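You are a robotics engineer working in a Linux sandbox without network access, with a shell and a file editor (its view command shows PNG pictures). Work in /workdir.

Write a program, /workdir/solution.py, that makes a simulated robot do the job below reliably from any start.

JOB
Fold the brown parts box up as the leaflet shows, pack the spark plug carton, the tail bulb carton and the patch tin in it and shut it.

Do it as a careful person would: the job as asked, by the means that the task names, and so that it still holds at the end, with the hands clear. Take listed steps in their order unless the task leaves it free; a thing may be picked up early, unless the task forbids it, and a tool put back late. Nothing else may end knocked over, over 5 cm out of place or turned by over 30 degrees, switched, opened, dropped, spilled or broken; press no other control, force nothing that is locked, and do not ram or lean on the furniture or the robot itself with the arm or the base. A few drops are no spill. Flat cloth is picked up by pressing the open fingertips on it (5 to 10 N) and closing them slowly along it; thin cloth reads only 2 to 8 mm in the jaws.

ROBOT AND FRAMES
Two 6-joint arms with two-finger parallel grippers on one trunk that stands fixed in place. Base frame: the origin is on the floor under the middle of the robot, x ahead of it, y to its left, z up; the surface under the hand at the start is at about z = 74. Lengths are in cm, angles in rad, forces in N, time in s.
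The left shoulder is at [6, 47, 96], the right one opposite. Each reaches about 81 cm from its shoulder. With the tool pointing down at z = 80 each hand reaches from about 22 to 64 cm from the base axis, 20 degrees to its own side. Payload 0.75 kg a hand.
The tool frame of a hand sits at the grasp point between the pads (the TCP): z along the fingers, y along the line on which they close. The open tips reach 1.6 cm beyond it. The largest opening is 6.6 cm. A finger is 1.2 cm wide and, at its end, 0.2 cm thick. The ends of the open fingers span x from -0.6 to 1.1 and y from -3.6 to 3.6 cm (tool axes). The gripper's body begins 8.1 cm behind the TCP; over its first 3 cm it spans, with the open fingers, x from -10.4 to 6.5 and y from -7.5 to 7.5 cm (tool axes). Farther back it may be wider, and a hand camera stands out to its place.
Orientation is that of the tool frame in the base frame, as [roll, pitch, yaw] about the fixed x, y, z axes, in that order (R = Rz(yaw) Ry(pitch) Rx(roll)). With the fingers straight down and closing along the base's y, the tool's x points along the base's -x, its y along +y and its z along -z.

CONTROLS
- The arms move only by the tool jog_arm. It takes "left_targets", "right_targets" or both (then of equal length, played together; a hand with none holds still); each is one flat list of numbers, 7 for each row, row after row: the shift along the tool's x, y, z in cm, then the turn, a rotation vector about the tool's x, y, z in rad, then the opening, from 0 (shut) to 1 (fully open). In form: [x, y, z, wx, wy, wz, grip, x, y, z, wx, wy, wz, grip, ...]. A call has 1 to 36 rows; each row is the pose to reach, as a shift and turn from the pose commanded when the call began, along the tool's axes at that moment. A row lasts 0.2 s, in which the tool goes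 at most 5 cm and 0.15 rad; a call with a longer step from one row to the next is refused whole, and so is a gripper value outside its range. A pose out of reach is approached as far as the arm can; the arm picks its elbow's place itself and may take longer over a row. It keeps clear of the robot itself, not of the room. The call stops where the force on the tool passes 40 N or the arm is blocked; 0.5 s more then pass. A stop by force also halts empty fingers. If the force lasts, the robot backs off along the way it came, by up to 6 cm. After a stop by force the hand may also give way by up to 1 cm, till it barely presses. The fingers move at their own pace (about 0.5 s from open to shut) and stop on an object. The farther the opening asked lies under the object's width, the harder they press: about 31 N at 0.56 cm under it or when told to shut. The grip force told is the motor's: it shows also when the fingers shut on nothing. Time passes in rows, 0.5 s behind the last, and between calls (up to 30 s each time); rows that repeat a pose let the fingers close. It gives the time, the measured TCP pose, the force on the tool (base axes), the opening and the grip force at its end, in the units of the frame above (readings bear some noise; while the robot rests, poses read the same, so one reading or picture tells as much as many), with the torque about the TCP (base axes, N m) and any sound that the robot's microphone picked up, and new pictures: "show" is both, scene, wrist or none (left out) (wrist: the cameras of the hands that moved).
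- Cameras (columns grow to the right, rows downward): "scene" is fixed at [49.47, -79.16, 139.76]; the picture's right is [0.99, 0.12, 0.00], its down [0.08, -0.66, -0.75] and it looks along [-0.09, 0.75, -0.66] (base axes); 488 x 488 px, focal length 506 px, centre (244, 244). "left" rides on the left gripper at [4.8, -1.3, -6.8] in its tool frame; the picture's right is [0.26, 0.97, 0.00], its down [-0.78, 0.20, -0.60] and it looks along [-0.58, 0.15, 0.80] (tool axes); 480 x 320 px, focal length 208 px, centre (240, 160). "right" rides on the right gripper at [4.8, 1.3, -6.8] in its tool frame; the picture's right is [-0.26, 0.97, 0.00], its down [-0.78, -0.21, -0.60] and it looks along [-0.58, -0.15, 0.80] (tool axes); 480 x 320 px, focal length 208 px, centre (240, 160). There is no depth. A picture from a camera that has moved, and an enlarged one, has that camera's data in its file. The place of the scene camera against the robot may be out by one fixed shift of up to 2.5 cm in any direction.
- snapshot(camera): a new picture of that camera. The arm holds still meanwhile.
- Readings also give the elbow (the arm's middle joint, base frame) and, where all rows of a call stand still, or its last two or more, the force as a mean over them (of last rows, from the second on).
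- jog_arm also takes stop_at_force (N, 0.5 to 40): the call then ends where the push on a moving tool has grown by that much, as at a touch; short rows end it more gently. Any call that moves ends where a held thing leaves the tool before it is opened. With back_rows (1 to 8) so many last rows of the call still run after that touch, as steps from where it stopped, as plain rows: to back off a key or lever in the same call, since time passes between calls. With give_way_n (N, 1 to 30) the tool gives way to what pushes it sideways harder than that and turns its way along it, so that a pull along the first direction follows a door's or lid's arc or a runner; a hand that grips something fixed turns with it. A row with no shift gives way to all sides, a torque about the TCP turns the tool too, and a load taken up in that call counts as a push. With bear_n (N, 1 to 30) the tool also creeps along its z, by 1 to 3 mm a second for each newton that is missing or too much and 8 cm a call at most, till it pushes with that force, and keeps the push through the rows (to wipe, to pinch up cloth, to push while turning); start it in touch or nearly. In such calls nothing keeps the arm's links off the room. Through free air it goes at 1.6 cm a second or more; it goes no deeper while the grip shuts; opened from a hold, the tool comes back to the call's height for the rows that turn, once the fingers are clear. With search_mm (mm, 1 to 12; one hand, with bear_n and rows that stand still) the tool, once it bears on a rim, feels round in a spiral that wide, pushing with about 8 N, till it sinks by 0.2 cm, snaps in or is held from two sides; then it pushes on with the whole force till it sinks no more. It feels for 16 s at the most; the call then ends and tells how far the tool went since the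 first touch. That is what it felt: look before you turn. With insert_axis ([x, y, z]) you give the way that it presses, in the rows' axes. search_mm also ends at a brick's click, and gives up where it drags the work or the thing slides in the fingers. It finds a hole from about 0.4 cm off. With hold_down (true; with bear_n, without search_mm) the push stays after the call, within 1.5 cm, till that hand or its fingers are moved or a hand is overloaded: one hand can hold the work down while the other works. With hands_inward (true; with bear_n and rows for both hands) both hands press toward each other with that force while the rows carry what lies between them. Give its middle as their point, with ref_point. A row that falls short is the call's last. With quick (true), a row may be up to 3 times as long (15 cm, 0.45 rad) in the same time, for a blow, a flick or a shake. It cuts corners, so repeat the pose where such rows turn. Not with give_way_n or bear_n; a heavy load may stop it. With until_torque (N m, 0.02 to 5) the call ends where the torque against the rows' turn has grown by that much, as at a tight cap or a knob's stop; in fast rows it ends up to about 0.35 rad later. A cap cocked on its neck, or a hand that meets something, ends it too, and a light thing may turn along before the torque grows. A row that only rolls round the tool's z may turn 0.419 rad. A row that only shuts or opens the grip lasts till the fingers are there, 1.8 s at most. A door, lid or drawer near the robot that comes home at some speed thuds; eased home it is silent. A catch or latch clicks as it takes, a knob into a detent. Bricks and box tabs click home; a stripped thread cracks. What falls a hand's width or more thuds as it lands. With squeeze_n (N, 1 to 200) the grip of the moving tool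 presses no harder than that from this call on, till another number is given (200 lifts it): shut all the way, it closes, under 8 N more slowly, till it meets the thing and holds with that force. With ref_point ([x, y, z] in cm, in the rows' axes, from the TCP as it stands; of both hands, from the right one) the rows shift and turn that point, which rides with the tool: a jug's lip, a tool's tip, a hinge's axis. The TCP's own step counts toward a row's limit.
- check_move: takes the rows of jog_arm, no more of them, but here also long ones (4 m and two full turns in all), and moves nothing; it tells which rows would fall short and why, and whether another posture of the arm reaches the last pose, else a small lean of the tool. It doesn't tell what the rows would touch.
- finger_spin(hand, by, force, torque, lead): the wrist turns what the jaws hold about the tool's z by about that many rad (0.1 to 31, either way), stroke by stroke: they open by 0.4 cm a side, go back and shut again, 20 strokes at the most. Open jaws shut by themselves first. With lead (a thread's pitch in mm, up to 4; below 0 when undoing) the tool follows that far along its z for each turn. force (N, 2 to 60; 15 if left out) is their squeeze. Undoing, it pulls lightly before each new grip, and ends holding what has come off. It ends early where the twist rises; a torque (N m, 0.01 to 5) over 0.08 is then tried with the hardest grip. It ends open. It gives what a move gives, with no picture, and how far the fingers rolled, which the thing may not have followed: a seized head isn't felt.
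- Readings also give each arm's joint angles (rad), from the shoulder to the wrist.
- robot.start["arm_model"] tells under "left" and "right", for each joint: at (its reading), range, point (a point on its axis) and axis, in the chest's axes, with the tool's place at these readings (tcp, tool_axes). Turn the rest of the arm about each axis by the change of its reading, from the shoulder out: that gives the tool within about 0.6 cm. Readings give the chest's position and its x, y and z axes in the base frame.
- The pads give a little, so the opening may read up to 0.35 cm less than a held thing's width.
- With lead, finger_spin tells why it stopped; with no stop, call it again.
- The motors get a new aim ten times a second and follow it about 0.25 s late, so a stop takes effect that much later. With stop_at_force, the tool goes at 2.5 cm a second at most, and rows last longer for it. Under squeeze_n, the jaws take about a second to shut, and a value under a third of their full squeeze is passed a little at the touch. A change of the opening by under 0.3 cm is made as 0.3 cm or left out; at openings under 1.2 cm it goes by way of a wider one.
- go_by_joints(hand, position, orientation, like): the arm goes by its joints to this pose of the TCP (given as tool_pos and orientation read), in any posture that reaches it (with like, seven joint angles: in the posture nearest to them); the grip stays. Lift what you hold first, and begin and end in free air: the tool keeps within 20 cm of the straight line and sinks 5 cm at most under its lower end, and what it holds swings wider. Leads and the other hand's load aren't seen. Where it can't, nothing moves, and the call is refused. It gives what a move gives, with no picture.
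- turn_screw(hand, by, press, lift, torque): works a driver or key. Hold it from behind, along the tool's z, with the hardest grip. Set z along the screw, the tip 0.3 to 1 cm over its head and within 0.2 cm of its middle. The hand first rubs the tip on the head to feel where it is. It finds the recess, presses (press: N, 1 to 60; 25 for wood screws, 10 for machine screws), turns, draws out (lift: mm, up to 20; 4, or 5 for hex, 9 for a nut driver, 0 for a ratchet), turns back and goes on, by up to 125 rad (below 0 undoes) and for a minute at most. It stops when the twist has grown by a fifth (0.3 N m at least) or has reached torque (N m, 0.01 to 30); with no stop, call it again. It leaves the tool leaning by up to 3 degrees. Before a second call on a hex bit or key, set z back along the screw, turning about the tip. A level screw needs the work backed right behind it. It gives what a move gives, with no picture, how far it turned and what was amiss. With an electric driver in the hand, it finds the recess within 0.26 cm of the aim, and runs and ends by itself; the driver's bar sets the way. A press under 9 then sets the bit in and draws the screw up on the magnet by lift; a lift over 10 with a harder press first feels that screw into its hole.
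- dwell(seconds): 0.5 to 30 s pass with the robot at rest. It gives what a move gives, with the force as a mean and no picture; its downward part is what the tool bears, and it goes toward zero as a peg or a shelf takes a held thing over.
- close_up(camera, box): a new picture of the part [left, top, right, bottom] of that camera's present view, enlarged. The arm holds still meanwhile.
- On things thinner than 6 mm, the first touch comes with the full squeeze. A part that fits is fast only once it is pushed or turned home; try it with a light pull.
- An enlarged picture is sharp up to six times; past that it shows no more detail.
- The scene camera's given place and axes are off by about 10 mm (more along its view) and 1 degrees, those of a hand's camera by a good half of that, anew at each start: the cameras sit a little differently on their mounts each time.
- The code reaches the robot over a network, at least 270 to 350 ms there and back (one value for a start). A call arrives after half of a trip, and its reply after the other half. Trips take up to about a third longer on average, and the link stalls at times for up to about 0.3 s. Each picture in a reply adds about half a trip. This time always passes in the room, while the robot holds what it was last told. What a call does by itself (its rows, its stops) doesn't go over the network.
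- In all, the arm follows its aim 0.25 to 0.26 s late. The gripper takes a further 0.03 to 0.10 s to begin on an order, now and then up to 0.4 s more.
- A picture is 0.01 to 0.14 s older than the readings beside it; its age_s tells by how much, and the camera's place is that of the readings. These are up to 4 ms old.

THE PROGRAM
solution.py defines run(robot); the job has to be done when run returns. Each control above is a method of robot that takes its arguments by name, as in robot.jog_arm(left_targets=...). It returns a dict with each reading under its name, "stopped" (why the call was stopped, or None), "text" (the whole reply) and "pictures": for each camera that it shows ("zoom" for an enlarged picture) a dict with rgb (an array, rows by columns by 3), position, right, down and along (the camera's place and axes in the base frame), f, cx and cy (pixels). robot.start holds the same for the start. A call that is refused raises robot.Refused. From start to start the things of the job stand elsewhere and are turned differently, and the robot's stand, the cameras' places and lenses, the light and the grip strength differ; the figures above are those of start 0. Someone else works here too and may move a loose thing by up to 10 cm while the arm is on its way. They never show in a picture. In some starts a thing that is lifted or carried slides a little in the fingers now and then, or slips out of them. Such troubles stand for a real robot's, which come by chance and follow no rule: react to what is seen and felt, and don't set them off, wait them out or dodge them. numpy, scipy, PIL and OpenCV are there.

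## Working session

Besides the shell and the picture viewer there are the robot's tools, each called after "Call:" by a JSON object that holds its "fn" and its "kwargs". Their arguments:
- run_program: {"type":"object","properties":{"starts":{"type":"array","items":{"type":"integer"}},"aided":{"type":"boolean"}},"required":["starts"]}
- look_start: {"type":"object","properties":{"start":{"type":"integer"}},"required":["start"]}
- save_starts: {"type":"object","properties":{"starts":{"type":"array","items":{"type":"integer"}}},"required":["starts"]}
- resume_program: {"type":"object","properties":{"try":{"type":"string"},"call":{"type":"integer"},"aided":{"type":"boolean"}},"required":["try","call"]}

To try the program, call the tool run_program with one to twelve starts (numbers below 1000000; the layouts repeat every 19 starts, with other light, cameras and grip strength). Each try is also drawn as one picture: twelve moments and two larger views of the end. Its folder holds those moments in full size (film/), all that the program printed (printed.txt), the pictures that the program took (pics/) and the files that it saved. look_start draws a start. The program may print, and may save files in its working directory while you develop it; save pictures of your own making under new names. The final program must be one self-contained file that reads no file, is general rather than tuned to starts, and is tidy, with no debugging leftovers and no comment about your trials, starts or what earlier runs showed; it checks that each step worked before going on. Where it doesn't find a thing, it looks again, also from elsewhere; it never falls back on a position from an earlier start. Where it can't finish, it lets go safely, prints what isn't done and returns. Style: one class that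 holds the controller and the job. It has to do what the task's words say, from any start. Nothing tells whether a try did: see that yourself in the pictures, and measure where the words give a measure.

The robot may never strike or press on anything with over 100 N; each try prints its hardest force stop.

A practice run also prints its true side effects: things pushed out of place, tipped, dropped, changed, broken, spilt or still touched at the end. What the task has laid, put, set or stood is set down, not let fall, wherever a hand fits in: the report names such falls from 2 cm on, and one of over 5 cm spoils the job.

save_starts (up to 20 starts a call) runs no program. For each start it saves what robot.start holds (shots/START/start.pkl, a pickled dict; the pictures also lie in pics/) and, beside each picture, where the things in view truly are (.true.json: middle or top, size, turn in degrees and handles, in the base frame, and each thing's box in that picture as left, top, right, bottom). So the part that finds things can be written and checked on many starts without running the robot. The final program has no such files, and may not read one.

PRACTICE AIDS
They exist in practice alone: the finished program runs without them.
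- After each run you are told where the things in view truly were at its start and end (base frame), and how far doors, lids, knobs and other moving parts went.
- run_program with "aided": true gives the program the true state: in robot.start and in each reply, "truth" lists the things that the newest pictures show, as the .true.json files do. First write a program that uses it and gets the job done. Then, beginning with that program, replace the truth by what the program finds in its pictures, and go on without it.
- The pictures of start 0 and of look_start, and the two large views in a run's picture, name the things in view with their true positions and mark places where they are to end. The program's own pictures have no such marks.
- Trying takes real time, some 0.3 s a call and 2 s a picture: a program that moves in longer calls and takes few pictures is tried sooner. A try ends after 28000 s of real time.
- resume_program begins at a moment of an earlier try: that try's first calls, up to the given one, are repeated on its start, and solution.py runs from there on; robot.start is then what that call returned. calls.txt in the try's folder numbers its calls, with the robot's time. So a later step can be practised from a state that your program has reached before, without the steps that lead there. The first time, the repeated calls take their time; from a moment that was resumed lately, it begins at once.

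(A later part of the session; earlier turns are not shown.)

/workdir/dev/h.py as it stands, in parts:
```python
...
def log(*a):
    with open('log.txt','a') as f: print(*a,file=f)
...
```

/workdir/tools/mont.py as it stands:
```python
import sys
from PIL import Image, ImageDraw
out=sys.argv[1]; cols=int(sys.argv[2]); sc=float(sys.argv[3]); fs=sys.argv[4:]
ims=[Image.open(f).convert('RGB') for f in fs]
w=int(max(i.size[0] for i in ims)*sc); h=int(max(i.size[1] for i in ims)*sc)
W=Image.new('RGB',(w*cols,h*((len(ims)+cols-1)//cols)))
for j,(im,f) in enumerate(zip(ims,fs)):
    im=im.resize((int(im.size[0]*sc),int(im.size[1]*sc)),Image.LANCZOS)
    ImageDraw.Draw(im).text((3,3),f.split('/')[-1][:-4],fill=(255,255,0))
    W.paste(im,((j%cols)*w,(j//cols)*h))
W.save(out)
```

```bash
cd /workdir; ls runs/092_start54/pics | head -60; cat > /tmp/c1.py <<'E'
import numpy as np, glob, cv2
from PIL import Image
for s in sorted(glob.glob('/workdir/shots/*'),key=lambda p:int(p.split('/')[-1])):
    out=[]
    for cam in ('scene','left','right'):
        f=glob.glob(s+'/pics/*'+cam+'.png')[0]
        rgb=cv2.GaussianBlur(np.array(Image.open(f).convert('RGB')).astype('f4'),(0,0),.7)
        w=(rgb[...,0]-rgb[...,2])/(rgb[...,0]+rgb[...,2]+20)
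        m=(rgb.mean(2)>45)&(rgb.mean(2)<160)
        h,e=np.histogram(w[m],np.arange(-.4,.6,.02))
        k=h.argmax()
        out.append(f"{cam} mode {e[k]+.01:+.2f} ({h[k]/m.sum():.2f}) mean {np.median(rgb.mean(2)):.0f}")
    print(s.split('/')[-1],' | '.join(out))
E
python3 /tmp/c1.py
```

```text
000_left.json
000_left.png
000_right.json
000_right.png
000_scene.json
000_scene.png
002_scene.json
002_scene.png
003_zoom.json
003_zoom.png
004_zoom.json
004_zoom.png
005_zoom.json
005_zoom.png
008_left.json
008_left.png
010_left.json
010_left.png
013_left.json
013_left.png
016_left.json
016_left.png
018_left.json
018_left.png
021_left.json
021_left.png
023_left.json
023_left.png
026_left.json
026_left.png
028_left.json
028_left.png
031_left.json
031_left.png
034_left.json
034_left.png
036_left.json
036_left.png
039_left.json
039_left.png
041_left.json
041_left.png
044_zoom.json
044_zoom.png
046_scene.json
046_scene.png
047_zoom.json
047_zoom.png
048_zoom.json
048_zoom.png
049_zoom.json
049_zoom.png
052_left.json
052_left.png
054_left.json
054_left.png
057_left.json
057_left.png
060_left.json
060_left.png
0 scene mode -0.01 (0.59) mean 107 | left mode +0.03 (0.59) mean 98 | right mode -0.01 (0.41) mean 95
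1 scene mode +0.01 (0.33) mean 94 | left mode -0.03 (0.53) mean 108 | right mode -0.01 (0.30) mean 97
2 scene mode +0.01 (0.51) mean 93 | left mode -0.01 (0.56) mean 106 | right mode +0.01 (0.41) mean 103
3 scene mode -0.05 (0.41) mean 103 | left mode -0.05 (0.58) mean 108 | right mode -0.05 (0.34) mean 104
4 scene mode +0.01 (0.32) mean 100 | left mode -0.01 (0.42) mean 100 | right mode +0.21 (0.35) mean 110
5 scene mode -0.03 (0.46) mean 107 | left mode +0.01 (0.29) mean 94 | right mode +0.21 (0.29) mean 90
6 scene mode -0.01 (0.46) mean 100 | left mode -0.01 (0.50) mean 110 | right mode -0.01 (0.37) mean 104
7 scene mode -0.03 (0.53) mean 110 | left mode +0.01 (0.52) mean 107 | right mode -0.01 (0.36) mean 101
8 scene mode -0.01 (0.42) mean 98 | left mode +0.01 (0.42) mean 102 | right mode -0.01 (0.40) mean 108
9 scene mode +0.07 (0.35) mean 95 | left mode +0.03 (0.26) mean 95 | right mode -0.03 (0.35) mean 101
10 scene mode +0.01 (0.45) mean 99 | left mode -0.03 (0.38) mean 107 | right mode -0.03 (0.48) mean 112
11 scene mode -0.05 (0.42) mean 106 | left mode +0.01 (0.37) mean 107 | right mode -0.01 (0.54) mean 114
12 scene mode -0.01 (0.46) mean 92 | left mode -0.07 (0.39) mean 108 | right mode -0.01 (0.35) mean 106
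13 scene mode -0.01 (0.26) mean 84 | left mode +0.01 (0.33) mean 93 | right mode +0.01 (0.58) mean 114
14 scene mode -0.01 (0.37) mean 109 | left mode -0.01 (0.29) mean 114 | right mode +0.03 (0.45) mean 118
15 scene mode -0.03 (0.48) mean 96 | left mode -0.01 (0.39) mean 117 | right mode +0.01 (0.45) mean 98
16 scene mode +0.01 (0.38) mean 104 | left mode -0.01 (0.60) mean 113 | right mode -0.01 (0.38) mean 112
17 scene mode -0.05 (0.35) mean 102 | left mode -0.03 (0.42) mean 94 | right mode -0.01 (0.36) mean 99
18 scene mode -0.01 (0.36) mean 98 | left mode -0.01 (0.52) mean 114 | right mode -0.01 (0.28) mean 98
22 scene mode +0.03 (0.44) mean 89 | left mode +0.01 (0.48) mean 107 | right mode -0.01 (0.29) mean 107
23 scene mode +0.03 (0.32) mean 105 | left mode -0.01 (0.42) mean 91 | right mode -0.01 (0.46) mean 102
24 scene mode +0.01 (0.30) mean 103 | left mode -0.01 (0.44) mean 106 | right mode -0.01 (0.65) mean 120
25 scene mode -0.03 (0.33) mean 101 | left mode -0.01 (0.43) mean 95 | right mode -0.03 (0.42) mean 101
26 scene mode +0.01 (0.41) mean 103 | left mode -0.01 (0.48) mean 103 | right mode -0.01 (0.33) mean 108
27 scene mode +0.03 (0.40) mean 90 | left mode -0.01 (0.72) mean 119 | right mode +0.01 (0.38) mean 102
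28 scene mode +0.01 (0.30) mean 109 | left mode -0.03 (0.54) mean 121 | right mode -0.01 (0.45) mean 111
29 scene mode +0.01 (0.34) mean 120 | left mode -0.01 (0.34) mean 119 | right mode -0.01 (0.45) mean 113
32 scene mode +0.01 (0.49) mean 105 | left mode +0.03 (0.31) mean 89 | right mode +0.01 (0.39) mean 95
34 scene mode +0.01 (0.47) mean 104 | left mode -0.03 (0.63) mean 117 | right mode -0.01 (0.35) mean 95
36 scene mode +0.03 (0.48) mean 92 | left mode -0.01 (0.31) mean 107 | right mode -0.01 (0.31) mean 104
37 scene mode -0.05 (0.24) mean 97 | left mode -0.05 (0.37) mean 97 | right mode -0.01 (0.27) mean 100
38 scene mode +0.01 (0.44) mean 114 | left mode -0.01 (0.40) mean 95 | right mode -0.05 (0.46) mean 110
39 scene mode -0.01 (0.55) mean 117 | left mode +0.03 (0.49) mean 97 | right mode -0.03 (0.58) mean 113
40 scene mode -0.01 (0.36) mean 106 | left mode +0.03 (0.32) mean 87 | right mode +0.01 (0.42) mean 91
43 scene mode +0.01 (0.41) mean 100 | left mode -0.01 (0.46) mean 101 | right mode +0.01 (0.38) mean 80
44 scene mode +0.01 (0.28) mean 111 | left mode -0.01 (0.40) mean 90 | right mode +0.03 (0.43) mean 87
46 scene mode +0.01 (0.32) mean 106 | left mode +0.01 (0.45) mean 90 | right mode +0.23 (0.35) mean 104
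48 scene mode -0.01 (0.41) mean 103 | left mode -0.05 (0.37) mean 103 | right mode -0.01 (0.40) mean 110
49 scene mode -0.01 (0.52) mean 117 | left mode +0.01 (0.49) mean 119 | right mode -0.01 (0.44) mean 112
50 scene mode -0.03 (0.39) mean 97 | left mode -0.03 (0.49) mean 112 | right mode -0.03 (0.40) mean 123
52 scene mode +0.01 (0.33) mean 103 | left mode +0.23 (0.30) mean 100 | right mode +0.21 (0.31) mean 105
54 scene mode +0.01 (0.45) mean 116 | left mode +0.13 (0.45) mean 101 | right mode -0.01 (0.40) mean 120
55 scene mode -0.01 (0.38) mean 76 | left mode -0.01 (0.31) mean 98 | right mode +0.01 (0.57) mean 114
```

Call:
{"fn": "save_starts", "kwargs": {"starts": [500,501,502,503,504,505,506,507,508,509,510,511,512,513,514,515,516,517,518,519]}}

```text
shots/500: start.pkl, pics/000_scene.true.json, pics/000_right.true.json, pics/000_left.true.json
shots/501: start.pkl, pics/000_scene.true.json, pics/000_right.true.json, pics/000_left.true.json
shots/502: start.pkl, pics/000_scene.true.json, pics/000_right.true.json, pics/000_left.true.json
shots/503: start.pkl, pics/000_scene.true.json, pics/000_right.true.json, pics/000_left.true.json
shots/504: start.pkl, pics/000_scene.true.json, pics/000_right.true.json, pics/000_left.true.json
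shots/505: start.pkl, pics/000_scene.true.json, pics/000_right.true.json, pics/000_left.true.json
shots/506: start.pkl, pics/000_scene.true.json, pics/000_right.true.json, pics/000_left.true.json
shots/507: start.pkl, pics/000_scene.true.json, pics/000_right.true.json, pics/000_left.true.json
shots/508: start.pkl, pics/000_scene.true.json, pics/000_right.true.json, pics/000_left.true.json
shots/509: start.pkl, pics/000_scene.true.json, pics/000_right.true.json, pics/000_left.true.json
shots/510: start.pkl, pics/000_scene.true.json, pics/000_right.true.json, pics/000_left.true.json
shots/511: start.pkl, pics/000_scene.true.json, pics/000_right.true.json, pics/000_left.true.json
shots/512: start.pkl, pics/000_scene.true.json, pics/000_right.true.json, pics/000_left.true.json
shots/513: start.pkl, pics/000_scene.true.json, pics/000_right.true.json, pics/000_left.true.json
shots/514: start.pkl, pics/000_scene.true.json, pics/000_right.true.json, pics/000_left.true.json
shots/515: start.pkl, pics/000_scene.true.json, pics/000_right.true.json, pics/000_left.true.json
shots/516: start.pkl, pics/000_scene.true.json, pics/000_right.true.json, pics/000_left.true.json
shots/517: start.pkl, pics/000_scene.true.json, pics/000_right.true.json, pics/000_left.true.json
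shots/518: start.pkl, pics/000_scene.true.json, pics/000_right.true.json, pics/000_left.true.json
shots/519: start.pkl, pics/000_scene.true.json, pics/000_right.true.json, pics/000_left.true.json
```

Call:
{"fn": "save_starts", "kwargs": {"starts": [520,521,522,523,524,525,526,527,528,529,530,531,532,533,534,535,536,537,538,539]}}

```text
shots/520: start.pkl, pics/000_scene.true.json, pics/000_right.true.json, pics/000_left.true.json
shots/521: start.pkl, pics/000_scene.true.json, pics/000_right.true.json, pics/000_left.true.json
shots/522: start.pkl, pics/000_scene.true.json, pics/000_right.true.json, pics/000_left.true.json
shots/523: start.pkl, pics/000_scene.true.json, pics/000_right.true.json, pics/000_left.true.json
shots/524: start.pkl, pics/000_scene.true.json, pics/000_right.true.json, pics/000_left.true.json
shots/525: start.pkl, pics/000_scene.true.json, pics/000_right.true.json, pics/000_left.true.json
shots/526: start.pkl, pics/000_scene.true.json, pics/000_right.true.json, pics/000_left.true.json
shots/527: start.pkl, pics/000_scene.true.json, pics/000_right.true.json, pics/000_left.true.json
shots/528: start.pkl, pics/000_scene.true.json, pics/000_right.true.json, pics/000_left.true.json
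shots/529: start.pkl, pics/000_scene.true.json, pics/000_right.true.json, pics/000_left.true.json
shots/530: start.pkl, pics/000_scene.true.json, pics/000_right.true.json, pics/000_left.true.json
shots/531: start.pkl, pics/000_scene.true.json, pics/000_right.true.json, pics/000_left.true.json
shots/532: start.pkl, pics/000_scene.true.json, pics/000_right.true.json, pics/000_left.true.json
shots/533: start.pkl, pics/000_scene.true.json, pics/000_right.true.json, pics/000_left.true.json
shots/534: start.pkl, pics/000_scene.true.json, pics/000_right.true.json, pics/000_left.true.json
shots/535: start.pkl, pics/000_scene.true.json, pics/000_right.true.json, pics/000_left.true.json
shots/536: start.pkl, pics/000_scene.true.json, pics/000_right.true.json, pics/000_left.true.json
shots/537: start.pkl, pics/000_scene.true.json, pics/000_right.true.json, pics/000_left.true.json
shots/538: start.pkl, pics/000_scene.true.json, pics/000_right.true.json, pics/000_left.true.json
shots/539: start.pkl, pics/000_scene.true.json, pics/000_right.true.json, pics/000_left.true.json
```

Call:
{"fn": "save_starts", "kwargs": {"starts": [540,541,542,543,544,545,546,547,548,549,550,551,552,553,554,555,556,557,558,559]}}

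```text
shots/540: start.pkl, pics/000_scene.true.json, pics/000_right.true.json, pics/000_left.true.json
shots/541: start.pkl, pics/000_scene.true.json, pics/000_right.true.json, pics/000_left.true.json
shots/542: start.pkl, pics/000_scene.true.json, pics/000_right.true.json, pics/000_left.true.json
shots/543: start.pkl, pics/000_scene.true.json, pics/000_right.true.json, pics/000_left.true.json
shots/544: start.pkl, pics/000_scene.true.json, pics/000_right.true.json, pics/000_left.true.json
shots/545: start.pkl, pics/000_scene.true.json, pics/000_right.true.json, pics/000_left.true.json
shots/546: start.pkl, pics/000_scene.true.json, pics/000_right.true.json, pics/000_left.true.json
shots/547: start.pkl, pics/000_scene.true.json, pics/000_right.true.json, pics/000_left.true.json
shots/548: start.pkl, pics/000_scene.true.json, pics/000_right.true.json, pics/000_left.true.json
shots/549: start.pkl, pics/000_scene.true.json, pics/000_right.true.json, pics/000_left.true.json
shots/550: start.pkl, pics/000_scene.true.json, pics/000_right.true.json, pics/000_left.true.json
shots/551: start.pkl, pics/000_scene.true.json, pics/000_right.true.json, pics/000_left.true.json
shots/552: start.pkl, pics/000_scene.true.json, pics/000_right.true.json, pics/000_left.true.json
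shots/553: start.pkl, pics/000_scene.true.json, pics/000_right.true.json, pics/000_left.true.json
shots/554: start.pkl, pics/000_scene.true.json, pics/000_right.true.json, pics/000_left.true.json
shots/555: start.pkl, pics/000_scene.true.json, pics/000_right.true.json, pics/000_left.true.json
shots/556: start.pkl, pics/000_scene.true.json, pics/000_right.true.json, pics/000_left.true.json
shots/557: start.pkl, pics/000_scene.true.json, pics/000_right.true.json, pics/000_left.true.json
shots/558: start.pkl, pics/000_scene.true.json, pics/000_right.true.json, pics/000_left.true.json
shots/559: start.pkl, pics/000_scene.true.json, pics/000_right.true.json, pics/000_left.true.json
```

Call:
{"fn": "save_starts", "kwargs": {"starts": [560,561,562,563,564,565,566,567,568,569,570,571,572,573,574,575,576,577,578,579]}}

```text
shots/560: start.pkl, pics/000_scene.true.json, pics/000_right.true.json, pics/000_left.true.json
shots/561: start.pkl, pics/000_scene.true.json, pics/000_right.true.json, pics/000_left.true.json
shots/562: start.pkl, pics/000_scene.true.json, pics/000_right.true.json, pics/000_left.true.json
shots/563: start.pkl, pics/000_scene.true.json, pics/000_right.true.json, pics/000_left.true.json
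shots/564: start.pkl, pics/000_scene.true.json, pics/000_right.true.json, pics/000_left.true.json
shots/565: start.pkl, pics/000_scene.true.json, pics/000_right.true.json, pics/000_left.true.json
shots/566: start.pkl, pics/000_scene.true.json, pics/000_right.true.json, pics/000_left.true.json
shots/567: start.pkl, pics/000_scene.true.json, pics/000_right.true.json, pics/000_left.true.json
shots/568: start.pkl, pics/000_scene.true.json, pics/000_right.true.json, pics/000_left.true.json
shots/569: start.pkl, pics/000_scene.true.json, pics/000_right.true.json, pics/000_left.true.json
shots/570: start.pkl, pics/000_scene.true.json, pics/000_right.true.json, pics/000_left.true.json
shots/571: start.pkl, pics/000_scene.true.json, pics/000_right.true.json, pics/000_left.true.json
shots/572: start.pkl, pics/000_scene.true.json, pics/000_right.true.json, pics/000_left.true.json
shots/573: start.pkl, pics/000_scene.true.json, pics/000_right.true.json, pics/000_left.true.json
shots/574: start.pkl, pics/000_scene.true.json, pics/000_right.true.json, pics/000_left.true.json
shots/575: start.pkl, pics/000_scene.true.json, pics/000_right.true.json, pics/000_left.true.json
shots/576: start.pkl, pics/000_scene.true.json, pics/000_right.true.json, pics/000_left.true.json
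shots/577: start.pkl, pics/000_scene.true.json, pics/000_right.true.json, pics/000_left.true.json
shots/578: start.pkl, pics/000_scene.true.json, pics/000_right.true.json, pics/000_left.true.json
shots/579: start.pkl, pics/000_scene.true.json, pics/000_right.true.json, pics/000_left.true.json
```

Call:
{"fn": "save_starts", "kwargs": {"starts": [580,581,582,583,584,585,586,587,588,589,590,591,592,593,594,595,596,597,598,599]}}

```text
shots/580: start.pkl, pics/000_scene.true.json, pics/000_right.true.json, pics/000_left.true.json
shots/581: start.pkl, pics/000_scene.true.json, pics/000_right.true.json, pics/000_left.true.json
shots/582: start.pkl, pics/000_scene.true.json, pics/000_right.true.json, pics/000_left.true.json
shots/583: start.pkl, pics/000_scene.true.json, pics/000_right.true.json, pics/000_left.true.json
shots/584: start.pkl, pics/000_scene.true.json, pics/000_right.true.json, pics/000_left.true.json
shots/585: start.pkl, pics/000_scene.true.json, pics/000_right.true.json, pics/000_left.true.json
shots/586: start.pkl, pics/000_scene.true.json, pics/000_right.true.json, pics/000_left.true.json
shots/587: start.pkl, pics/000_scene.true.json, pics/000_right.true.json, pics/000_left.true.json
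shots/588: start.pkl, pics/000_scene.true.json, pics/000_right.true.json, pics/000_left.true.json
shots/589: start.pkl, pics/000_scene.true.json, pics/000_right.true.json, pics/000_left.true.json
shots/590: start.pkl, pics/000_scene.true.json, pics/000_right.true.json, pics/000_left.true.json
shots/591: start.pkl, pics/000_scene.true.json, pics/000_right.true.json, pics/000_left.true.json
shots/592: start.pkl, pics/000_scene.true.json, pics/000_right.true.json, pics/000_left.true.json
shots/593: start.pkl, pics/000_scene.true.json, pics/000_right.true.json, pics/000_left.true.json
shots/594: start.pkl, pics/000_scene.true.json, pics/000_right.true.json, pics/000_left.true.json
shots/595: start.pkl, pics/000_scene.true.json, pics/000_right.true.json, pics/000_left.true.json
shots/596: start.pkl, pics/000_scene.true.json, pics/000_right.true.json, pics/000_left.true.json
shots/597: start.pkl, pics/000_scene.true.json, pics/000_right.true.json, pics/000_left.true.json
shots/598: start.pkl, pics/000_scene.true.json, pics/000_right.true.json, pics/000_left.true.json
shots/599: start.pkl, pics/000_scene.true.json, pics/000_right.true.json, pics/000_left.true.json
```

```bash
cd /workdir; cat > /tmp/c2.py <<'E'
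import numpy as np, glob, cv2
from PIL import Image
from scipy.ndimage import gaussian_filter1d
rows=[]
for s in sorted(glob.glob('/workdir/shots/*'),key=lambda p:int(p.split('/')[-1])):
    for cam in ('scene','left','right'):
        f=glob.glob(s+'/pics/*'+cam+'.png')[0]
        rgb=cv2.GaussianBlur(np.array(Image.open(f).convert('RGB')).astype('f4'),(0,0),.7)
        w=(rgb[...,0]-rgb[...,2])/(rgb[...,0]+rgb[...,2]+20)
        m=(rgb.mean(2)>45)&(rgb.mean(2)<200)
        h,e=np.histogram(w[m],np.arange(-.4,.6,.01)); h=gaussian_filter1d(h/m.sum(),1.5)
        pk=[i for i in range(1,len(h)-1) if h[i]>h[i-1] and h[i]>=h[i+1] and h[i]>.012]
        g=m&(abs(w-e[pk[0]]-.005)<.03); c=np.median(rgb[g],0)
        rows.append((s.split('/')[-1],cam,[round(e[i]+.005,2) for i in pk],c, np.log(c[1]/np.sqrt(c[0]*c[2]))))
w=np.array([r[2][0] for r in rows]); print(np.percentile(w,[0,1,5,25,50,75,95,99,100]))
g=np.array([r[4] for r in rows]); print(np.percentile(g,[0,1,5,25,50,75,95,99,100]).round(3))
b=np.array([r[3].mean() for r in rows]); print(np.percentile(b,[0,1,5,25,50,75,95,99,100]).round(0))
for r in rows:
    if abs(r[2][0])>.065 or abs(r[4])>.06 or len(r[2])>2 or r[3].mean()<72 or r[3].mean()>135: print(r)
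E
python3 /tmp/c2.py
```

```text
[-0.06 -0.04 -0.03 -0.01  0.    0.01  0.04  0.06  0.14]
[-0.034 -0.014 -0.003  0.007  0.013  0.019  0.027  0.036  0.044]
[ 65.  78.  86.  95. 100. 106. 117. 128. 147.]
('1', 'left', [np.float64(-0.02), np.float64(0.07), np.float64(0.21)], array([101.555275, 106.23694 , 107.744354], dtype=float32), np.float32(0.01548963))
('2', 'left', [np.float64(-0.0), np.float64(0.08), np.float64(0.22)], array([103.53135 , 106.019005, 106.02107 ], dtype=float32), np.float32(0.011862215))
('2', 'right', [np.float64(0.01), np.float64(0.09), np.float64(0.24)], array([ 99.79164, 101.55317,  98.25647], dtype=float32), np.float32(0.025249751))
('7', 'left', [np.float64(0.01), np.float64(0.1), np.float64(0.24)], array([105.591064, 106.55119 , 104.06612 ], dtype=float32), np.float32(0.016325476))
('8', 'left', [np.float64(0.02), np.float64(0.1), np.float64(0.25)], array([98.77386, 99.15917, 96.02226], dtype=float32), np.float32(0.018019777))
('8', 'right', [np.float64(-0.0), np.float64(0.08), np.float64(0.23)], array([104.239136, 106.988335, 106.008965], dtype=float32), np.float32(0.017614128))
('9', 'scene', [np.float64(0.07), np.float64(0.29)], array([96.834114, 91.39753 , 83.91043 ], dtype=float32), np.float32(0.013843828))
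('9', 'left', [np.float64(0.04), np.float64(0.13), np.float64(0.27)], array([95.51416, 92.63171, 87.67887], dtype=float32), np.float32(0.012153736))
('9', 'right', [np.float64(-0.02), np.float64(0.07), np.float64(0.21)], array([ 95.522354, 101.56242 , 101.17953 ], dtype=float32), np.float32(0.032545306))
('10', 'left', [np.float64(-0.02), np.float64(0.06), np.float64(0.21)], array([100.691086, 105.32562 , 106.764206], dtype=float32), np.float32(0.01571673))
('11', 'left', [np.float64(0.01), np.float64(0.09), np.float64(0.23)], array([104.53729, 105.45495, 104.34668], dtype=float32), np.float32(0.00965249))
('11', 'right', [np.float64(-0.01), np.float64(0.08), np.float64(0.22)], array([110.029366, 112.6082  , 113.445335], dtype=float32), np.float32(0.007880313))
('13', 'left', [np.float64(0.02), np.float64(0.06), np.float64(0.25)], array([91.36638, 90.45414, 88.38422], dtype=float32), np.float32(0.0065574944))
('13', 'right', [np.float64(0.01), np.float64(0.1), np.float64(0.24)], array([109.1399  , 111.182236, 107.54141 ], dtype=float32), np.float32(0.02591731))
('14', 'left', [np.float64(-0.0), np.float64(0.09), np.float64(0.23)], array([107.68886, 109.6454 , 108.1844 ], dtype=float32), np.float32(0.015709808))
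('14', 'right', [np.float64(0.03), np.float64(0.12), np.float64(0.26)], array([117.23755 , 114.415276, 111.00944 ], dtype=float32), np.float32(0.00292588))
('16', 'left', [np.float64(-0.01), np.float64(0.08), np.float64(0.22)], array([108.66217 , 111.672745, 112.22624 ], dtype=float32), np.float32(0.011192395))
('17', 'right', [np.float64(-0.01), np.float64(0.07), np.float64(0.22)], array([94.38472, 97.81471, 97.52356], dtype=float32), np.float32(0.019338403))
('18', 'right', [np.float64(-0.0), np.float64(0.09), np.float64(0.23)], array([97.14479, 99.68041, 98.71034], dtype=float32), np.float32(0.017773058))
('22', 'left', [np.float64(0.02), np.float64(0.1), np.float64(0.24)], array([108.18776, 107.94489, 104.21445], dtype=float32), np.float32(0.016461393))
('23', 'scene', [np.float64(0.03)], array([148.23389, 148.82484, 140.1485 ], dtype=float32), np.float32(0.032023136))
('24', 'right', [np.float64(-0.0), np.float64(0.08), np.float64(0.22)], array([114.272644, 117.15781 , 116.68345 ], dtype=float32), np.float32(0.014495894))
('28', 'right', [np.float64(-0.0), np.float64(0.08), np.float64(0.22)], array([105.30514 , 107.608734, 107.12421 ], dtype=float32), np.float32(0.013076267))
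('29', 'left', [np.float64(-0.0), np.float64(0.09), np.float64(0.23)], array([114.889366, 116.95591 , 115.34714 ], dtype=float32), np.float32(0.01583912))
('29', 'right', [np.float64(-0.01), np.float64(0.08), np.float64(0.22)], array([108.97711 , 111.49402 , 112.324524], dtype=float32), np.float32(0.0077059614))
('32', 'left', [np.float64(0.04), np.float64(0.13), np.float64(0.27)], array([89.83888, 87.16795, 82.82986], dtype=float32), np.float32(0.010433533))
('32', 'right', [np.float64(0.01), np.float64(0.09), np.float64(0.24)], array([92.56633, 93.89429, 91.52974], dtype=float32), np.float32(0.019874832))
('34', 'right', [np.float64(-0.01), np.float64(0.07), np.float64(0.21)], array([91.73383, 96.2091 , 95.15637], dtype=float32), np.float32(0.02931755))
('37', 'left', [np.float64(-0.05), np.float64(-0.0), np.float64(0.19)], array([86.6312, 93.6638, 97.3022], dtype=float32), np.float32(0.01997101))
('37', 'right', [np.float64(-0.01), np.float64(0.08), np.float64(0.22)], array([ 97.87877,  98.62387, 100.24084], dtype=float32), np.float32(-0.004339381))
('43', 'right', [np.float64(0.01), np.float64(0.06), np.float64(0.24)], array([77.81198, 78.75561, 76.55716], dtype=float32), np.float32(0.020182956))
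('48', 'left', [np.float64(-0.04), np.float64(0.04), np.float64(0.19)], array([ 94.12572, 101.16423, 104.88883], dtype=float32), np.float32(0.017979147))
('48', 'right', [np.float64(-0.0), np.float64(0.08), np.float64(0.23)], array([107.28042 , 108.46803 , 108.608536], dtype=float32), np.float32(0.0048574065))
('49', 'right', [np.float64(-0.0), np.float64(0.09), np.float64(0.22)], array([110.09529 , 111.950745, 111.964264], dtype=float32), np.float32(0.008295957))
('50', 'left', [np.float64(-0.02), np.float64(0.06), np.float64(0.2)], array([103.02004, 107.80716, 110.01346], dtype=float32), np.float32(0.012581029))
('52', 'left', [np.float64(-0.0), np.float64(0.09), np.float64(0.23)], array([97.29505, 98.66979, 97.65142], dtype=float32), np.float32(0.012202608))
('52', 'right', [np.float64(-0.02), np.float64(0.07), np.float64(0.21)], array([100.42379, 103.49345, 105.5025 ], dtype=float32), np.float32(0.005441378))
('54', 'left', [np.float64(0.14), np.float64(0.35)], array([116.26054 ,  97.53735 ,  87.501945], dtype=float32), np.float32(-0.033511903))
('55', 'scene', [np.float64(-0.01), np.float64(0.22)], array([70.06673, 72.67725, 72.34461], dtype=float32), np.float32(0.02058394))
('55', 'right', [np.float64(0.02), np.float64(0.09), np.float64(0.24)], array([112.109055, 111.44508 , 109.50359 ], dtype=float32), np.float32(0.0058171507))
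('501', 'scene', [np.float64(0.04)], array([145.98572, 141.76535, 132.79634], dtype=float32), np.float32(0.018010529))
('501', 'left', [np.float64(0.02), np.float64(0.11), np.float64(0.24)], array([104.48799, 104.70692, 101.53977], dtype=float32), np.float32(0.016403815))
('502', 'left', [np.float64(-0.01), np.float64(0.04), np.float64(0.23)], array([84.33801, 86.25843, 86.68737], dtype=float32), np.float32(0.00877737))
('502', 'right', [np.float64(-0.0), np.float64(0.09), np.float64(0.22)], array([ 98.974686, 101.370316, 100.71231 ], dtype=float32), np.float32(0.015214227))
('503', 'left', [np.float64(-0.03), np.float64(0.02), np.float64(0.21)], array([89.3517 , 92.20921, 96.01271], dtype=float32), np.float32(-0.0044703716))
('504', 'left', [np.float64(-0.01), np.float64(0.08), np.float64(0.22)], array([87.55613 , 89.88635 , 90.000114], dtype=float32), np.float32(0.012500624))
('504', 'right', [np.float64(-0.02), np.float64(0.07), np.float64(0.21)], array([94.93356, 97.75206, 99.56557], dtype=float32), np.float32(0.005437347))
('505', 'left', [np.float64(0.02), np.float64(0.1), np.float64(0.25)], array([102.74338 , 100.754364,  99.48345 ], dtype=float32), np.float32(-0.0034272922))
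('505', 'right', [np.float64(-0.03), np.float64(0.05), np.float64(0.2)], array([100.3114 , 106.79451, 109.30821], dtype=float32), np.float32(0.019681055))
('507', 'left', [np.float64(-0.04), np.float64(-0.0), np.float64(0.19)], array([106.682724, 113.24895 , 117.11722 ], dtype=float32), np.float32(0.013071208))
('507', 'right', [np.float64(-0.0), np.float64(0.08), np.float64(0.22)], array([106.45937, 109.79092, 108.84977], dtype=float32), np.float32(0.019711796))
('508', 'left', [np.float64(-0.01), np.float64(0.08), np.float64(0.22)], array([95.6844 , 97.51453, 98.50581], dtype=float32), np.float32(0.004415881))
('509', 'scene', [np.float64(-0.0), np.float64(0.23)], array([70.553276, 70.38536 , 70.40669 ], dtype=float32), np.float32(-0.0013429596))
('510', 'left', [np.float64(0.04), np.float64(0.13), np.float64(0.26)], array([120.1356  , 116.023186, 112.004074], dtype=float32), np.float32(0.00021193166))
('510', 'right', [np.float64(-0.0), np.float64(0.09), np.float64(0.23)], array([108.508545, 110.06926 , 109.437256], dtype=float32), np.float32(0.0100197205))
('511', 'left', [np.float64(0.01), np.float64(0.09), np.float64(0.23)], array([110.41892, 110.96762, 110.3865 ], dtype=float32), np.float32(0.005103774))
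('512', 'left', [np.float64(-0.02), np.float64(0.02), np.float64(0.21)], array([87.65288, 90.92105, 93.76776], dtype=float32), np.float32(0.0028887943))
('512', 'right', [np.float64(-0.01), np.float64(0.08), np.float64(0.22)], array([95.87784, 98.89715, 98.95115], dtype=float32), np.float32(0.015229843))
('513', 'scene', [np.float64(-0.01), np.float64(0.06), np.float64(0.21)], array([103.64862, 107.11102, 108.35765], dtype=float32), np.float32(0.010643974))
('518', 'left', [np.float64(-0.01), np.float64(0.08), np.float64(0.22)], array([112.05078, 115.83253, 115.48523], dtype=float32), np.float32(0.018097982))
('519', 'left', [np.float64(-0.02), np.float64(0.02), np.float64(0.21)], array([86.05035, 90.03186, 91.84094], dtype=float32), np.float32(0.012668257))
('521', 'left', [np.float64(0.01), np.float64(0.1), np.float64(0.24)], array([100.77057, 101.22221,  99.1756 ], dtype=float32), np.float32(0.012449059))
('523', 'left', [np.float64(-0.05), np.float64(0.03), np.float64(0.18)], array([102.68698 , 111.79422 , 116.753586], dtype=float32), np.float32(0.020784318))
('524', 'scene', [np.float64(0.02), np.float64(0.1), np.float64(0.23)], array([101.82449 , 102.24806 ,  99.777466], dtype=float32), np.float32(0.014305302))
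('524', 'right', [np.float64(-0.02), np.float64(0.06), np.float64(0.2)], array([111.65616, 119.65506, 119.39279], dtype=float32), np.float32(0.035691593))
('526', 'left', [np.float64(-0.02), np.float64(0.02), np.float64(0.21)], array([85.92216, 88.5659 , 91.07147], dtype=float32), np.float32(0.001203766))
('527', 'left', [np.float64(0.01), np.float64(0.1), np.float64(0.24)], array([91.70313, 90.75789, 89.98859], dtype=float32), np.float32(-0.0009242394))
('528', 'scene', [np.float64(0.02)], array([146.33153, 144.45433, 143.58038], dtype=float32), np.float32(-0.0034215506))
('528', 'right', [np.float64(0.01), np.float64(0.09), np.float64(0.23)], array([83.89599 , 84.6208  , 83.080956], dtype=float32), np.float32(0.013483409))
('529', 'left', [np.float64(-0.04), np.float64(0.05), np.float64(0.19)], array([101.988045, 111.42059 , 113.38832 ], dtype=float32), np.float32(0.0354752))
('531', 'left', [np.float64(-0.01), np.float64(0.07), np.float64(0.21)], array([102.37341, 105.58092, 107.20182], dtype=float32), np.float32(0.007807453))
('531', 'right', [np.float64(-0.03), np.float64(0.06), np.float64(0.2)], array([104.570206, 109.876495, 113.03447 ], dtype=float32), np.float32(0.010581223))
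('533', 'left', [np.float64(-0.01), np.float64(0.07), np.float64(0.21)], array([110.23925 , 114.341606, 114.68287 ], dtype=float32), np.float32(0.016778657))
('534', 'left', [np.float64(-0.02), np.float64(0.07), np.float64(0.21)], array([113.70137 , 114.591446, 119.18209 ], dtype=float32), np.float32(-0.015740788))
('537', 'left', [np.float64(-0.01), np.float64(0.02), np.float64(0.07), np.float64(0.22)], array([103.66756, 107.85762, 108.20341], dtype=float32), np.float32(0.018210951))
('539', 'left', [np.float64(-0.02), np.float64(0.06), np.float64(0.2)], array([92.540375, 98.28037 , 98.70735 ], dtype=float32), np.float32(0.02792207))
('541', 'left', [np.float64(0.01), np.float64(0.09), np.float64(0.24)], array([96.98881, 96.87019, 96.30943], dtype=float32), np.float32(0.0022908414))
('541', 'right', [np.float64(-0.0), np.float64(0.09), np.float64(0.23)], array([ 98.2403  , 100.531395,  99.09656 ], dtype=float32), np.float32(0.018714525))
('542', 'left', [np.float64(-0.0), np.float64(0.09), np.float64(0.23)], array([101.295746, 101.36686 , 101.75957 ], dtype=float32), np.float32(-0.0015823838))
('542', 'right', [np.float64(-0.01), np.float64(0.22)], array([64.138916, 65.46019 , 66.39961 ], dtype=float32), np.float32(0.0030708797))
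('543', 'left', [np.float64(0.01), np.float64(0.09), np.float64(0.24)], array([108.39939 , 109.452576, 106.66343 ], dtype=float32), np.float32(0.017740969))
('543', 'right', [np.float64(-0.02), np.float64(0.03), np.float64(0.21)], array([91.28158, 95.46179, 95.86272], dtype=float32), np.float32(0.020293))
('547', 'left', [np.float64(-0.0), np.float64(0.09), np.float64(0.23)], array([115.25668 , 117.449265, 116.83997 ], dtype=float32), np.float32(0.012023004))
('548', 'scene', [np.float64(-0.01), np.float64(0.03), np.float64(0.22)], array([ 97.76959, 101.0912 , 101.16591], dtype=float32), np.float32(0.016335327))
('548', 'right', [np.float64(-0.02), np.float64(0.07), np.float64(0.21)], array([88.544525, 91.291626, 93.06302 ], dtype=float32), np.float32(0.0056679253))
('549', 'right', [np.float64(-0.01), np.float64(0.07), np.float64(0.21)], array([86.63973 , 90.55125 , 90.509544], dtype=float32), np.float32(0.022309056))
('550', 'left', [np.float64(-0.01), np.float64(0.03), np.float64(0.22)], array([95.75623 , 97.554115, 98.87156 ], dtype=float32), np.float32(0.002593608))
('550', 'right', [np.float64(0.02), np.float64(0.11), np.float64(0.25)], array([105.65447, 103.09686, 101.8574 ], dtype=float32), np.float32(-0.0062049814))
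('553', 'scene', [np.float64(-0.01), np.float64(0.06), np.float64(0.21)], array([95.791336, 98.60928 , 99.21391 ], dtype=float32), np.float32(0.011440154))
('553', 'left', [np.float64(-0.04), np.float64(0.05), np.float64(0.19)], array([90.31978 , 97.76191 , 99.405045], dtype=float32), np.float32(0.031255428))
('558', 'left', [np.float64(0.01), np.float64(0.1), np.float64(0.24)], array([107.49027 , 106.61965 , 105.436775], dtype=float32), np.float32(0.00151198))
('558', 'right', [np.float64(-0.01), np.float64(0.07), np.float64(0.21)], array([108.16363, 112.24164, 112.71955], dtype=float32), np.float32(0.01638001))
('559', 'right', [np.float64(-0.01), np.float64(0.08), np.float64(0.22)], array([ 99.665115, 101.02909 , 102.90063 ], dtype=float32), np.float32(-0.002381237))
('560', 'left', [np.float64(0.01), np.float64(0.1), np.float64(0.24)], array([102.76965 , 102.61394 , 101.513084], dtype=float32), np.float32(0.004634829))
('560', 'right', [np.float64(-0.03), np.float64(0.06), np.float64(0.2)], array([112.306335, 117.60411 , 120.345184], dtype=float32), np.float32(0.011526773))
('561', 'scene', [np.float64(0.08)], array([158.66727, 146.99783, 134.01031], dtype=float32), np.float32(0.008054751))
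('564', 'left', [np.float64(-0.03), np.float64(0.01), np.float64(0.06), np.float64(0.2)], array([ 95.913185,  99.056046, 102.93561 ], dtype=float32), np.float32(-0.0030876931))
('566', 'left', [np.float64(0.01), np.float64(0.1), np.float64(0.24)], array([98.93085, 99.38069, 98.71629], dtype=float32), np.float32(0.0056222873))
('566', 'right', [np.float64(-0.0), np.float64(0.08), np.float64(0.23)], array([102.035645, 105.61096 , 102.990234], dtype=float32), np.float32(0.029783975))
('567', 'scene', [np.float64(-0.0), np.float64(0.03), np.float64(0.22)], array([ 99.77994, 101.46391, 102.23872], dtype=float32), np.float32(0.004564343))
('567', 'right', [np.float64(-0.01), np.float64(0.08), np.float64(0.22)], array([92.50018, 95.86894, 94.97816], dtype=float32), np.float32(0.022553258))
('568', 'left', [np.float64(-0.03), np.float64(0.05), np.float64(0.2)], array([113.167274, 119.13914 , 123.121   ], dtype=float32), np.float32(0.009274731))
('569', 'scene', [np.float64(0.04), np.float64(0.12), np.float64(0.26)], array([101.84625 ,  97.41957 ,  94.999954], dtype=float32), np.float32(-0.0096432315))
('569', 'left', [np.float64(-0.01), np.float64(0.08), np.float64(0.22)], array([109.27629, 112.3091 , 113.12735], dtype=float32), np.float32(0.010058075))
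('569', 'right', [np.float64(-0.0), np.float64(0.08), np.float64(0.22)], array([95.715805, 98.324356, 97.83231 ], dtype=float32), np.float32(0.015952578))
('571', 'left', [np.float64(-0.0), np.float64(0.08), np.float64(0.23)], array([103.70293, 108.4013 , 105.24709], dtype=float32), np.float32(0.036919467))
('572', 'left', [np.float64(-0.02), np.float64(0.07), np.float64(0.21)], array([100.245186, 105.48779 , 105.12854 ], dtype=float32), np.float32(0.027193785))
('572', 'right', [np.float64(0.03), np.float64(0.11), np.float64(0.26)], array([110.077446, 108.222855, 103.525024], dtype=float32), np.float32(0.013693796))
('576', 'left', [np.float64(-0.0), np.float64(0.05), np.float64(0.23)], array([84.2027 , 86.90401, 84.66295], dtype=float32), np.float32(0.028851602))
('576', 'right', [np.float64(0.06), np.float64(0.14), np.float64(0.28)], array([113.59029 , 108.142166, 100.588455], dtype=float32), np.float32(0.011628938))
('578', 'scene', [np.float64(-0.01), np.float64(0.07), np.float64(0.21)], array([ 99.789955, 102.17062 , 102.904816], dtype=float32), np.float32(0.008208232))
('578', 'left', [np.float64(-0.0), np.float64(0.09), np.float64(0.23)], array([107.181366, 107.81378 , 107.471924], dtype=float32), np.float32(0.0045294547))
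('579', 'left', [np.float64(-0.02), np.float64(0.03), np.float64(0.21)], array([76.16718, 78.85822, 80.84287], dtype=float32), np.float32(0.004932616))
('579', 'right', [np.float64(-0.0), np.float64(0.08), np.float64(0.23)], array([96.458496, 97.91981 , 98.431595], dtype=float32), np.float32(0.004911501))
('580', 'left', [np.float64(-0.0), np.float64(0.08), np.float64(0.22)], array([ 99.10251, 100.8229 , 100.53856], dtype=float32), np.float32(0.010017478))
('580', 'right', [np.float64(-0.01), np.float64(0.08), np.float64(0.22)], array([101.3662  , 103.898895, 104.888374], dtype=float32), np.float32(0.007600083))
('581', 'right', [np.float64(-0.0), np.float64(0.08), np.float64(0.22)], array([103.758194, 107.27789 , 105.662796], dtype=float32), np.float32(0.024264626))
('583', 'right', [np.float64(0.01), np.float64(0.09), np.float64(0.23)], array([109.73944, 110.91852, 109.14555], dtype=float32), np.float32(0.013400253))
('584', 'left', [np.float64(0.03), np.float64(0.12), np.float64(0.26)], array([108.63492 , 106.664856, 102.163765], dtype=float32), np.float32(0.012406671))
('584', 'right', [np.float64(-0.02), np.float64(0.07), np.float64(0.21)], array([87.63373, 92.20021, 92.89401], dtype=float32), np.float32(0.021649929))
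('588', 'left', [np.float64(0.03), np.float64(0.1), np.float64(0.25)], array([104.151985, 102.45471 ,  99.937805], dtype=float32), np.float32(0.00422122))
('588', 'right', [np.float64(-0.02), np.float64(0.07), np.float64(0.21)], array([107.85588, 112.05202, 114.19572], dtype=float32), np.float32(0.009608333))
('592', 'left', [np.float64(-0.0), np.float64(0.09), np.float64(0.23)], array([106.61678, 108.46168, 108.0023 ], dtype=float32), np.float32(0.010700232))
('593', 'scene', [np.float64(0.11), np.float64(0.31)], array([97.61734, 87.39449, 81.07568], dtype=float32), np.float32(-0.017786877))
('594', 'scene', [np.float64(0.01), np.float64(0.08), np.float64(0.23)], array([108.227615, 110.07562 , 108.82354 ], dtype=float32), np.float32(0.014185427))
('594', 'left', [np.float64(0.04), np.float64(0.13), np.float64(0.27)], array([112.91209 , 107.8298  , 104.293594], dtype=float32), np.float32(-0.0063557113))
('595', 'right', [np.float64(-0.0), np.float64(0.08), np.float64(0.23)], array([102.36909 , 104.67094 , 103.413086], dtype=float32), np.float32(0.017163318))
('597', 'left', [np.float64(-0.01), np.float64(0.07), np.float64(0.22)], array([107.54792, 109.89843, 110.33098], dtype=float32), np.float32(0.008845905))
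('598', 'right', [np.float64(0.02), np.float64(0.11), np.float64(0.25)], array([99.67714, 99.96918, 96.12319], dtype=float32), np.float32(0.021078387))
('599', 'scene', [np.float64(-0.0), np.float64(0.08), np.float64(0.22)], array([ 99.04599, 101.18345, 102.03943], dtype=float32), np.float32(0.006463338))
('599', 'right', [np.float64(-0.0), np.float64(0.08), np.float64(0.23)], array([95.78639 , 96.374344, 97.486664], dtype=float32), np.float32(-0.002678103))
```

```bash
cd /workdir; python3 tools/mont.py /tmp/m.png 3 0.8 shots/54/pics/000_left.png shots/542/pics/000_right.png shots/576/pics/000_right.png shots/593/pics/000_scene.png shots/561/pics/000_scene.png shots/509/pics/000_scene.png; cat > /tmp/c3.py <<'E'
import numpy as np, glob, cv2,sys
from PIL import Image
from scipy.ndimage import gaussian_filter1d
for run,cam in (('092_start54','left'),('092_start55','left'),('092_start55','zoom'),('092_start48','left')):
    out=[]
    for f in sorted(glob.glob(f'/workdir/runs/{run}/pics/*{cam}.png'))[:60:3]:
        rgb=cv2.GaussianBlur(np.array(Image.open(f).convert('RGB')).astype('f4'),(0,0),.7)
        w=(rgb[...,0]-rgb[...,2])/(rgb[...,0]+rgb[...,2]+20)
        m=(rgb.mean(2)>45)&(rgb.mean(2)<200)
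        p=np.percentile(w[m],15); c=np.median(rgb[m&(abs(w-p)<.04)],0)
        out.append(f"{(c[0]-c[2])/(c[0]+c[2]+20):+.2f}/{c.mean():.0f}")
    print(run,cam,' '.join(out))
E
python3 /tmp/c3.py; cat dev/h.py
```

```text
092_start54 left +0.13/101 +0.13/106 +0.13/100 +0.13/102 +0.13/107 +0.13/105 +0.13/110 +0.13/97 +0.13/105 +0.13/108 +0.13/105 +0.13/108 +0.13/95 +0.13/105 +0.13/107 +0.13/107 +0.13/102 +0.13/97 +0.13/100 +0.13/109
092_start55 left -0.02/95 -0.02/87 -0.02/91 -0.02/94 -0.01/96 -0.02/104 -0.02/94 -0.02/98 -0.01/95 -0.01/94 -0.01/89 -0.01/83 -0.01/85 -0.02/98 -0.02/99 -0.02/95 -0.02/91 -0.01/94 -0.02/86 -0.01/87
092_start55 zoom -0.01/73 -0.01/72 -0.02/70 -0.01/72 -0.02/69 -0.02/70 -0.01/70 -0.02/68 -0.02/68 -0.01/68 -0.02/68 -0.01/68 -0.01/68 -0.01/69 -0.02/72 -0.02/71 -0.02/69 -0.02/71 -0.01/69 -0.01/69
092_start48 left -0.05/101 -0.05/108 -0.05/105 -0.05/98 -0.05/99 -0.04/100 -0.05/95 -0.04/100 -0.05/104 -0.05/93 -0.04/97 -0.05/96 -0.05/103 -0.05/93 -0.05/105 -0.05/99 -0.05/89


# ======================================================================== practice harness
import pickle, os, sys, time, traceback
np.set_printoptions(precision=2, suppress=True, linewidth=220)
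import types; sys.modules['solmod']=types.ModuleType('solmod'); sys.modules['solmod'].Way=Way; Way.__module__='solmod'
TNAME={'front':'front wall','top':'wall top','inner':'inner wall','back':'back wall','lid':'lid','flap':'lid flap'}
def short(n): return ''.join(w[0] for w in n.split()) if ' ' in n else n
def log(*a):
    with open('log.txt','a') as f: print(*a,file=f)
class Dev(BoxJob):
    verbose=True
    def __init__(s,robot):
        s.n=0; s.truth={}; s.note(robot.start); super().__init__(robot)
    def note(s,r):
        s.seen={x['name'].replace('brown parts ','').replace('box ',''):x for x in r.get('truth') or []}; s.truth.update(s.seen)
    def call(s,control,**k):
        s.n+=1; r=super().call(control,**k); s.note(r)
        if r.get('stopped'): s.say('STOPPED',r['stopped'][:70],[r[h+'_force'] for h in('left','right')])
        for l in r['text'].split('\n'):
            if 'heard' in l or 'short' in l: s.say('NOTE',l[:120])
        return r
    def true_pose(s):
        if 'box' not in s.truth: return s.pose
        b=s.truth['box']; m=s.mirror[1]
        return vec(b['centre'][0],b['centre'][1]*m,(b['yaw'] if m>0 else 180-b['yaw'])%360)
    def tname(s,n):
        if n in TNAME: return TNAME[n]
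        if ' ' not in n or 'tab' in n: return None
        h,p=n.split(' ',1); return ('right ' if (h=='near')==(s.mirror[1]>0) else 'left ')+{'wing':'lid wing'}.get(p,p)
    def true_folds(s): return {n:s.truth.get(s.tname(n),{}).get('now',0.) for n in PANELS}
    def state(s): return {k:v for k,v in s.__dict__.items() if k not in('robot','lastfit','fits')}
    def save(s,name):
        pickle.dump(s.state(),open(name+'.pkl','wb')); s.say('saved',name)
    def load(s,f): s.__dict__.update(pickle.load(open(f,'rb')))
    def ang(s):
        return ' '.join(f"{short(n)}={a:.0f}"+('' if s.tname(n) in s.seen else '?') for n,a in s.true_folds().items() if abs(a)>1.5 and not(s.locked and n not in('back','lid','flap','near wing','far wing') and abs(a-90)<(12 if n in('top','inner') else 6)))
    def diag(s):
        if 'box' not in s.seen: return s.ang()
        e=s.true_pose(); return f"{s.ang()} box({e[0]:.1f},{e[1]:.1f},{e[2]:.0f})t{s.truth['box']['tilt']}"
    def say(s,*a): log(f"{s.n:3d}",*a)
    def look(s,arm=None,sought=None,*a,**k):
        s.fits=[]; r=super().look(arm,sought,*a,**k); s.lastfit=next(f for f in s.fits if f.pose is s.pose); t=s.true_folds(); e=s.pose-s.true_pose(); e[2]=wrapped(e[2])
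        s.say('look',(sought,) if sought else (),'moved %.1f'%r,'pose',s.pose.round(1),'err',e.round(2),'share %.2f'%s.lastfit.share,[int(f.support) for f in s.fits],' '.join(f"{short(n)}={s.folds[n]:.0f}/{t[n]:.0f}" for n in PANELS if abs(s.folds[n])>3 or abs(t[n])>3)); return r
    def fit_box(s,*a):
        f=super().fit_box(*a); s.fits.append(f); return f
    def force(s,a): return (vec(*s.reply[a.name+'_force'])*s.mirror@s.box_rot()).round().astype(int)
    def work(s,plane,toe,*rows,**k):
        super().work(plane,toe,*rows,**k)
        if s.verbose: a=plane.arm; s.say('   ',a.name[0],np.array(rows[-1],float),'in',s.toe_at(plane,-1),'out',s.toe_at(plane,1),'w',s.opening(a),'sh %.1f'%s.outer_share(plane),'F',s.force(a),s.diag())
    def carry(s,name,*a,**k):
        r=super().carry(name,*a,**k); t=s.truth.get(name); s.say('carry',name,r,s.places[name],'true',t and (t['centre'],t['yaw'],t['tilt'])); return r
    def spot(s,name,view,*a,**k):
        r=super().spot(name,view,*a,**k); t=s.truth.get(name); m=s.mirror[1]
        s.say('  spot',name,view.arm and view.arm.name,r if r is None or not t else (r.round(1),(r[:2]-vec(t['centre'][0],t['centre'][1]*m)).round(2),round(wrapped(r[2]-t['yaw']*m,180))))
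        return r
    def zoom(s,*p,r=20): s.scene_view(s.from_box(*(p or (0,4,4))),r)
    def steps(s,names):
        for n in names.split():
            s.say('== ',n,'t=%.0f'%s.reply['clock']); trouble=s.attempt(getattr(s,n))
            if trouble:
                s.say('FAILED',n,trouble,s.diag()); print(s.n,'FAILED',n,trouble,s.diag()); s.zoom(r=30); return False
            s.say('done',n,s.diag()); s.save(n); print(s.n,n,end='; ')
        return True
    def withdraw(s):
        s.say('WITHDRAW',s.diag()); print(s.n,'WITHDRAW',sys.exc_info()[1],end='; '); log(''.join(l for l in traceback.format_exc().splitlines(True) if 'File' in l or l[0]!=' ')); super().withdraw()
    def finish(s):
        for arm in s.arms: s.park(arm,12)
        s.call('dwell',seconds=20); s.zoom(); s.say('END',s.diag()); print('END',s.diag())
def resumed(robot,run,name):
    d=Dev(robot); d.load(f'/workdir/runs/{run}/{name}.pkl'); return d
import glob
def auto(robot,*runs):
    for pat in runs:
        for f in sorted(glob.glob(f'/workdir/runs/{pat}/*.pkl'),reverse=True):
            r=pickle.load(open(f,'rb'))['reply']
            if r['left_joint angles']==robot.start['left_joint angles'] or (abs(r['clock']-robot.start['clock'])<3 and norm(vec(*r['left_joint angles'],*r['right_joint angles'])-vec(*robot.start['left_joint angles'],*robot.start['right_joint angles']))<.01):
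                d=Dev(robot); d.load(f); print('from',f.split('runs/')[1],end='; '); d.origin=os.path.basename(f)[:-4]; return d
    raise SystemExit('no checkpoint')
```

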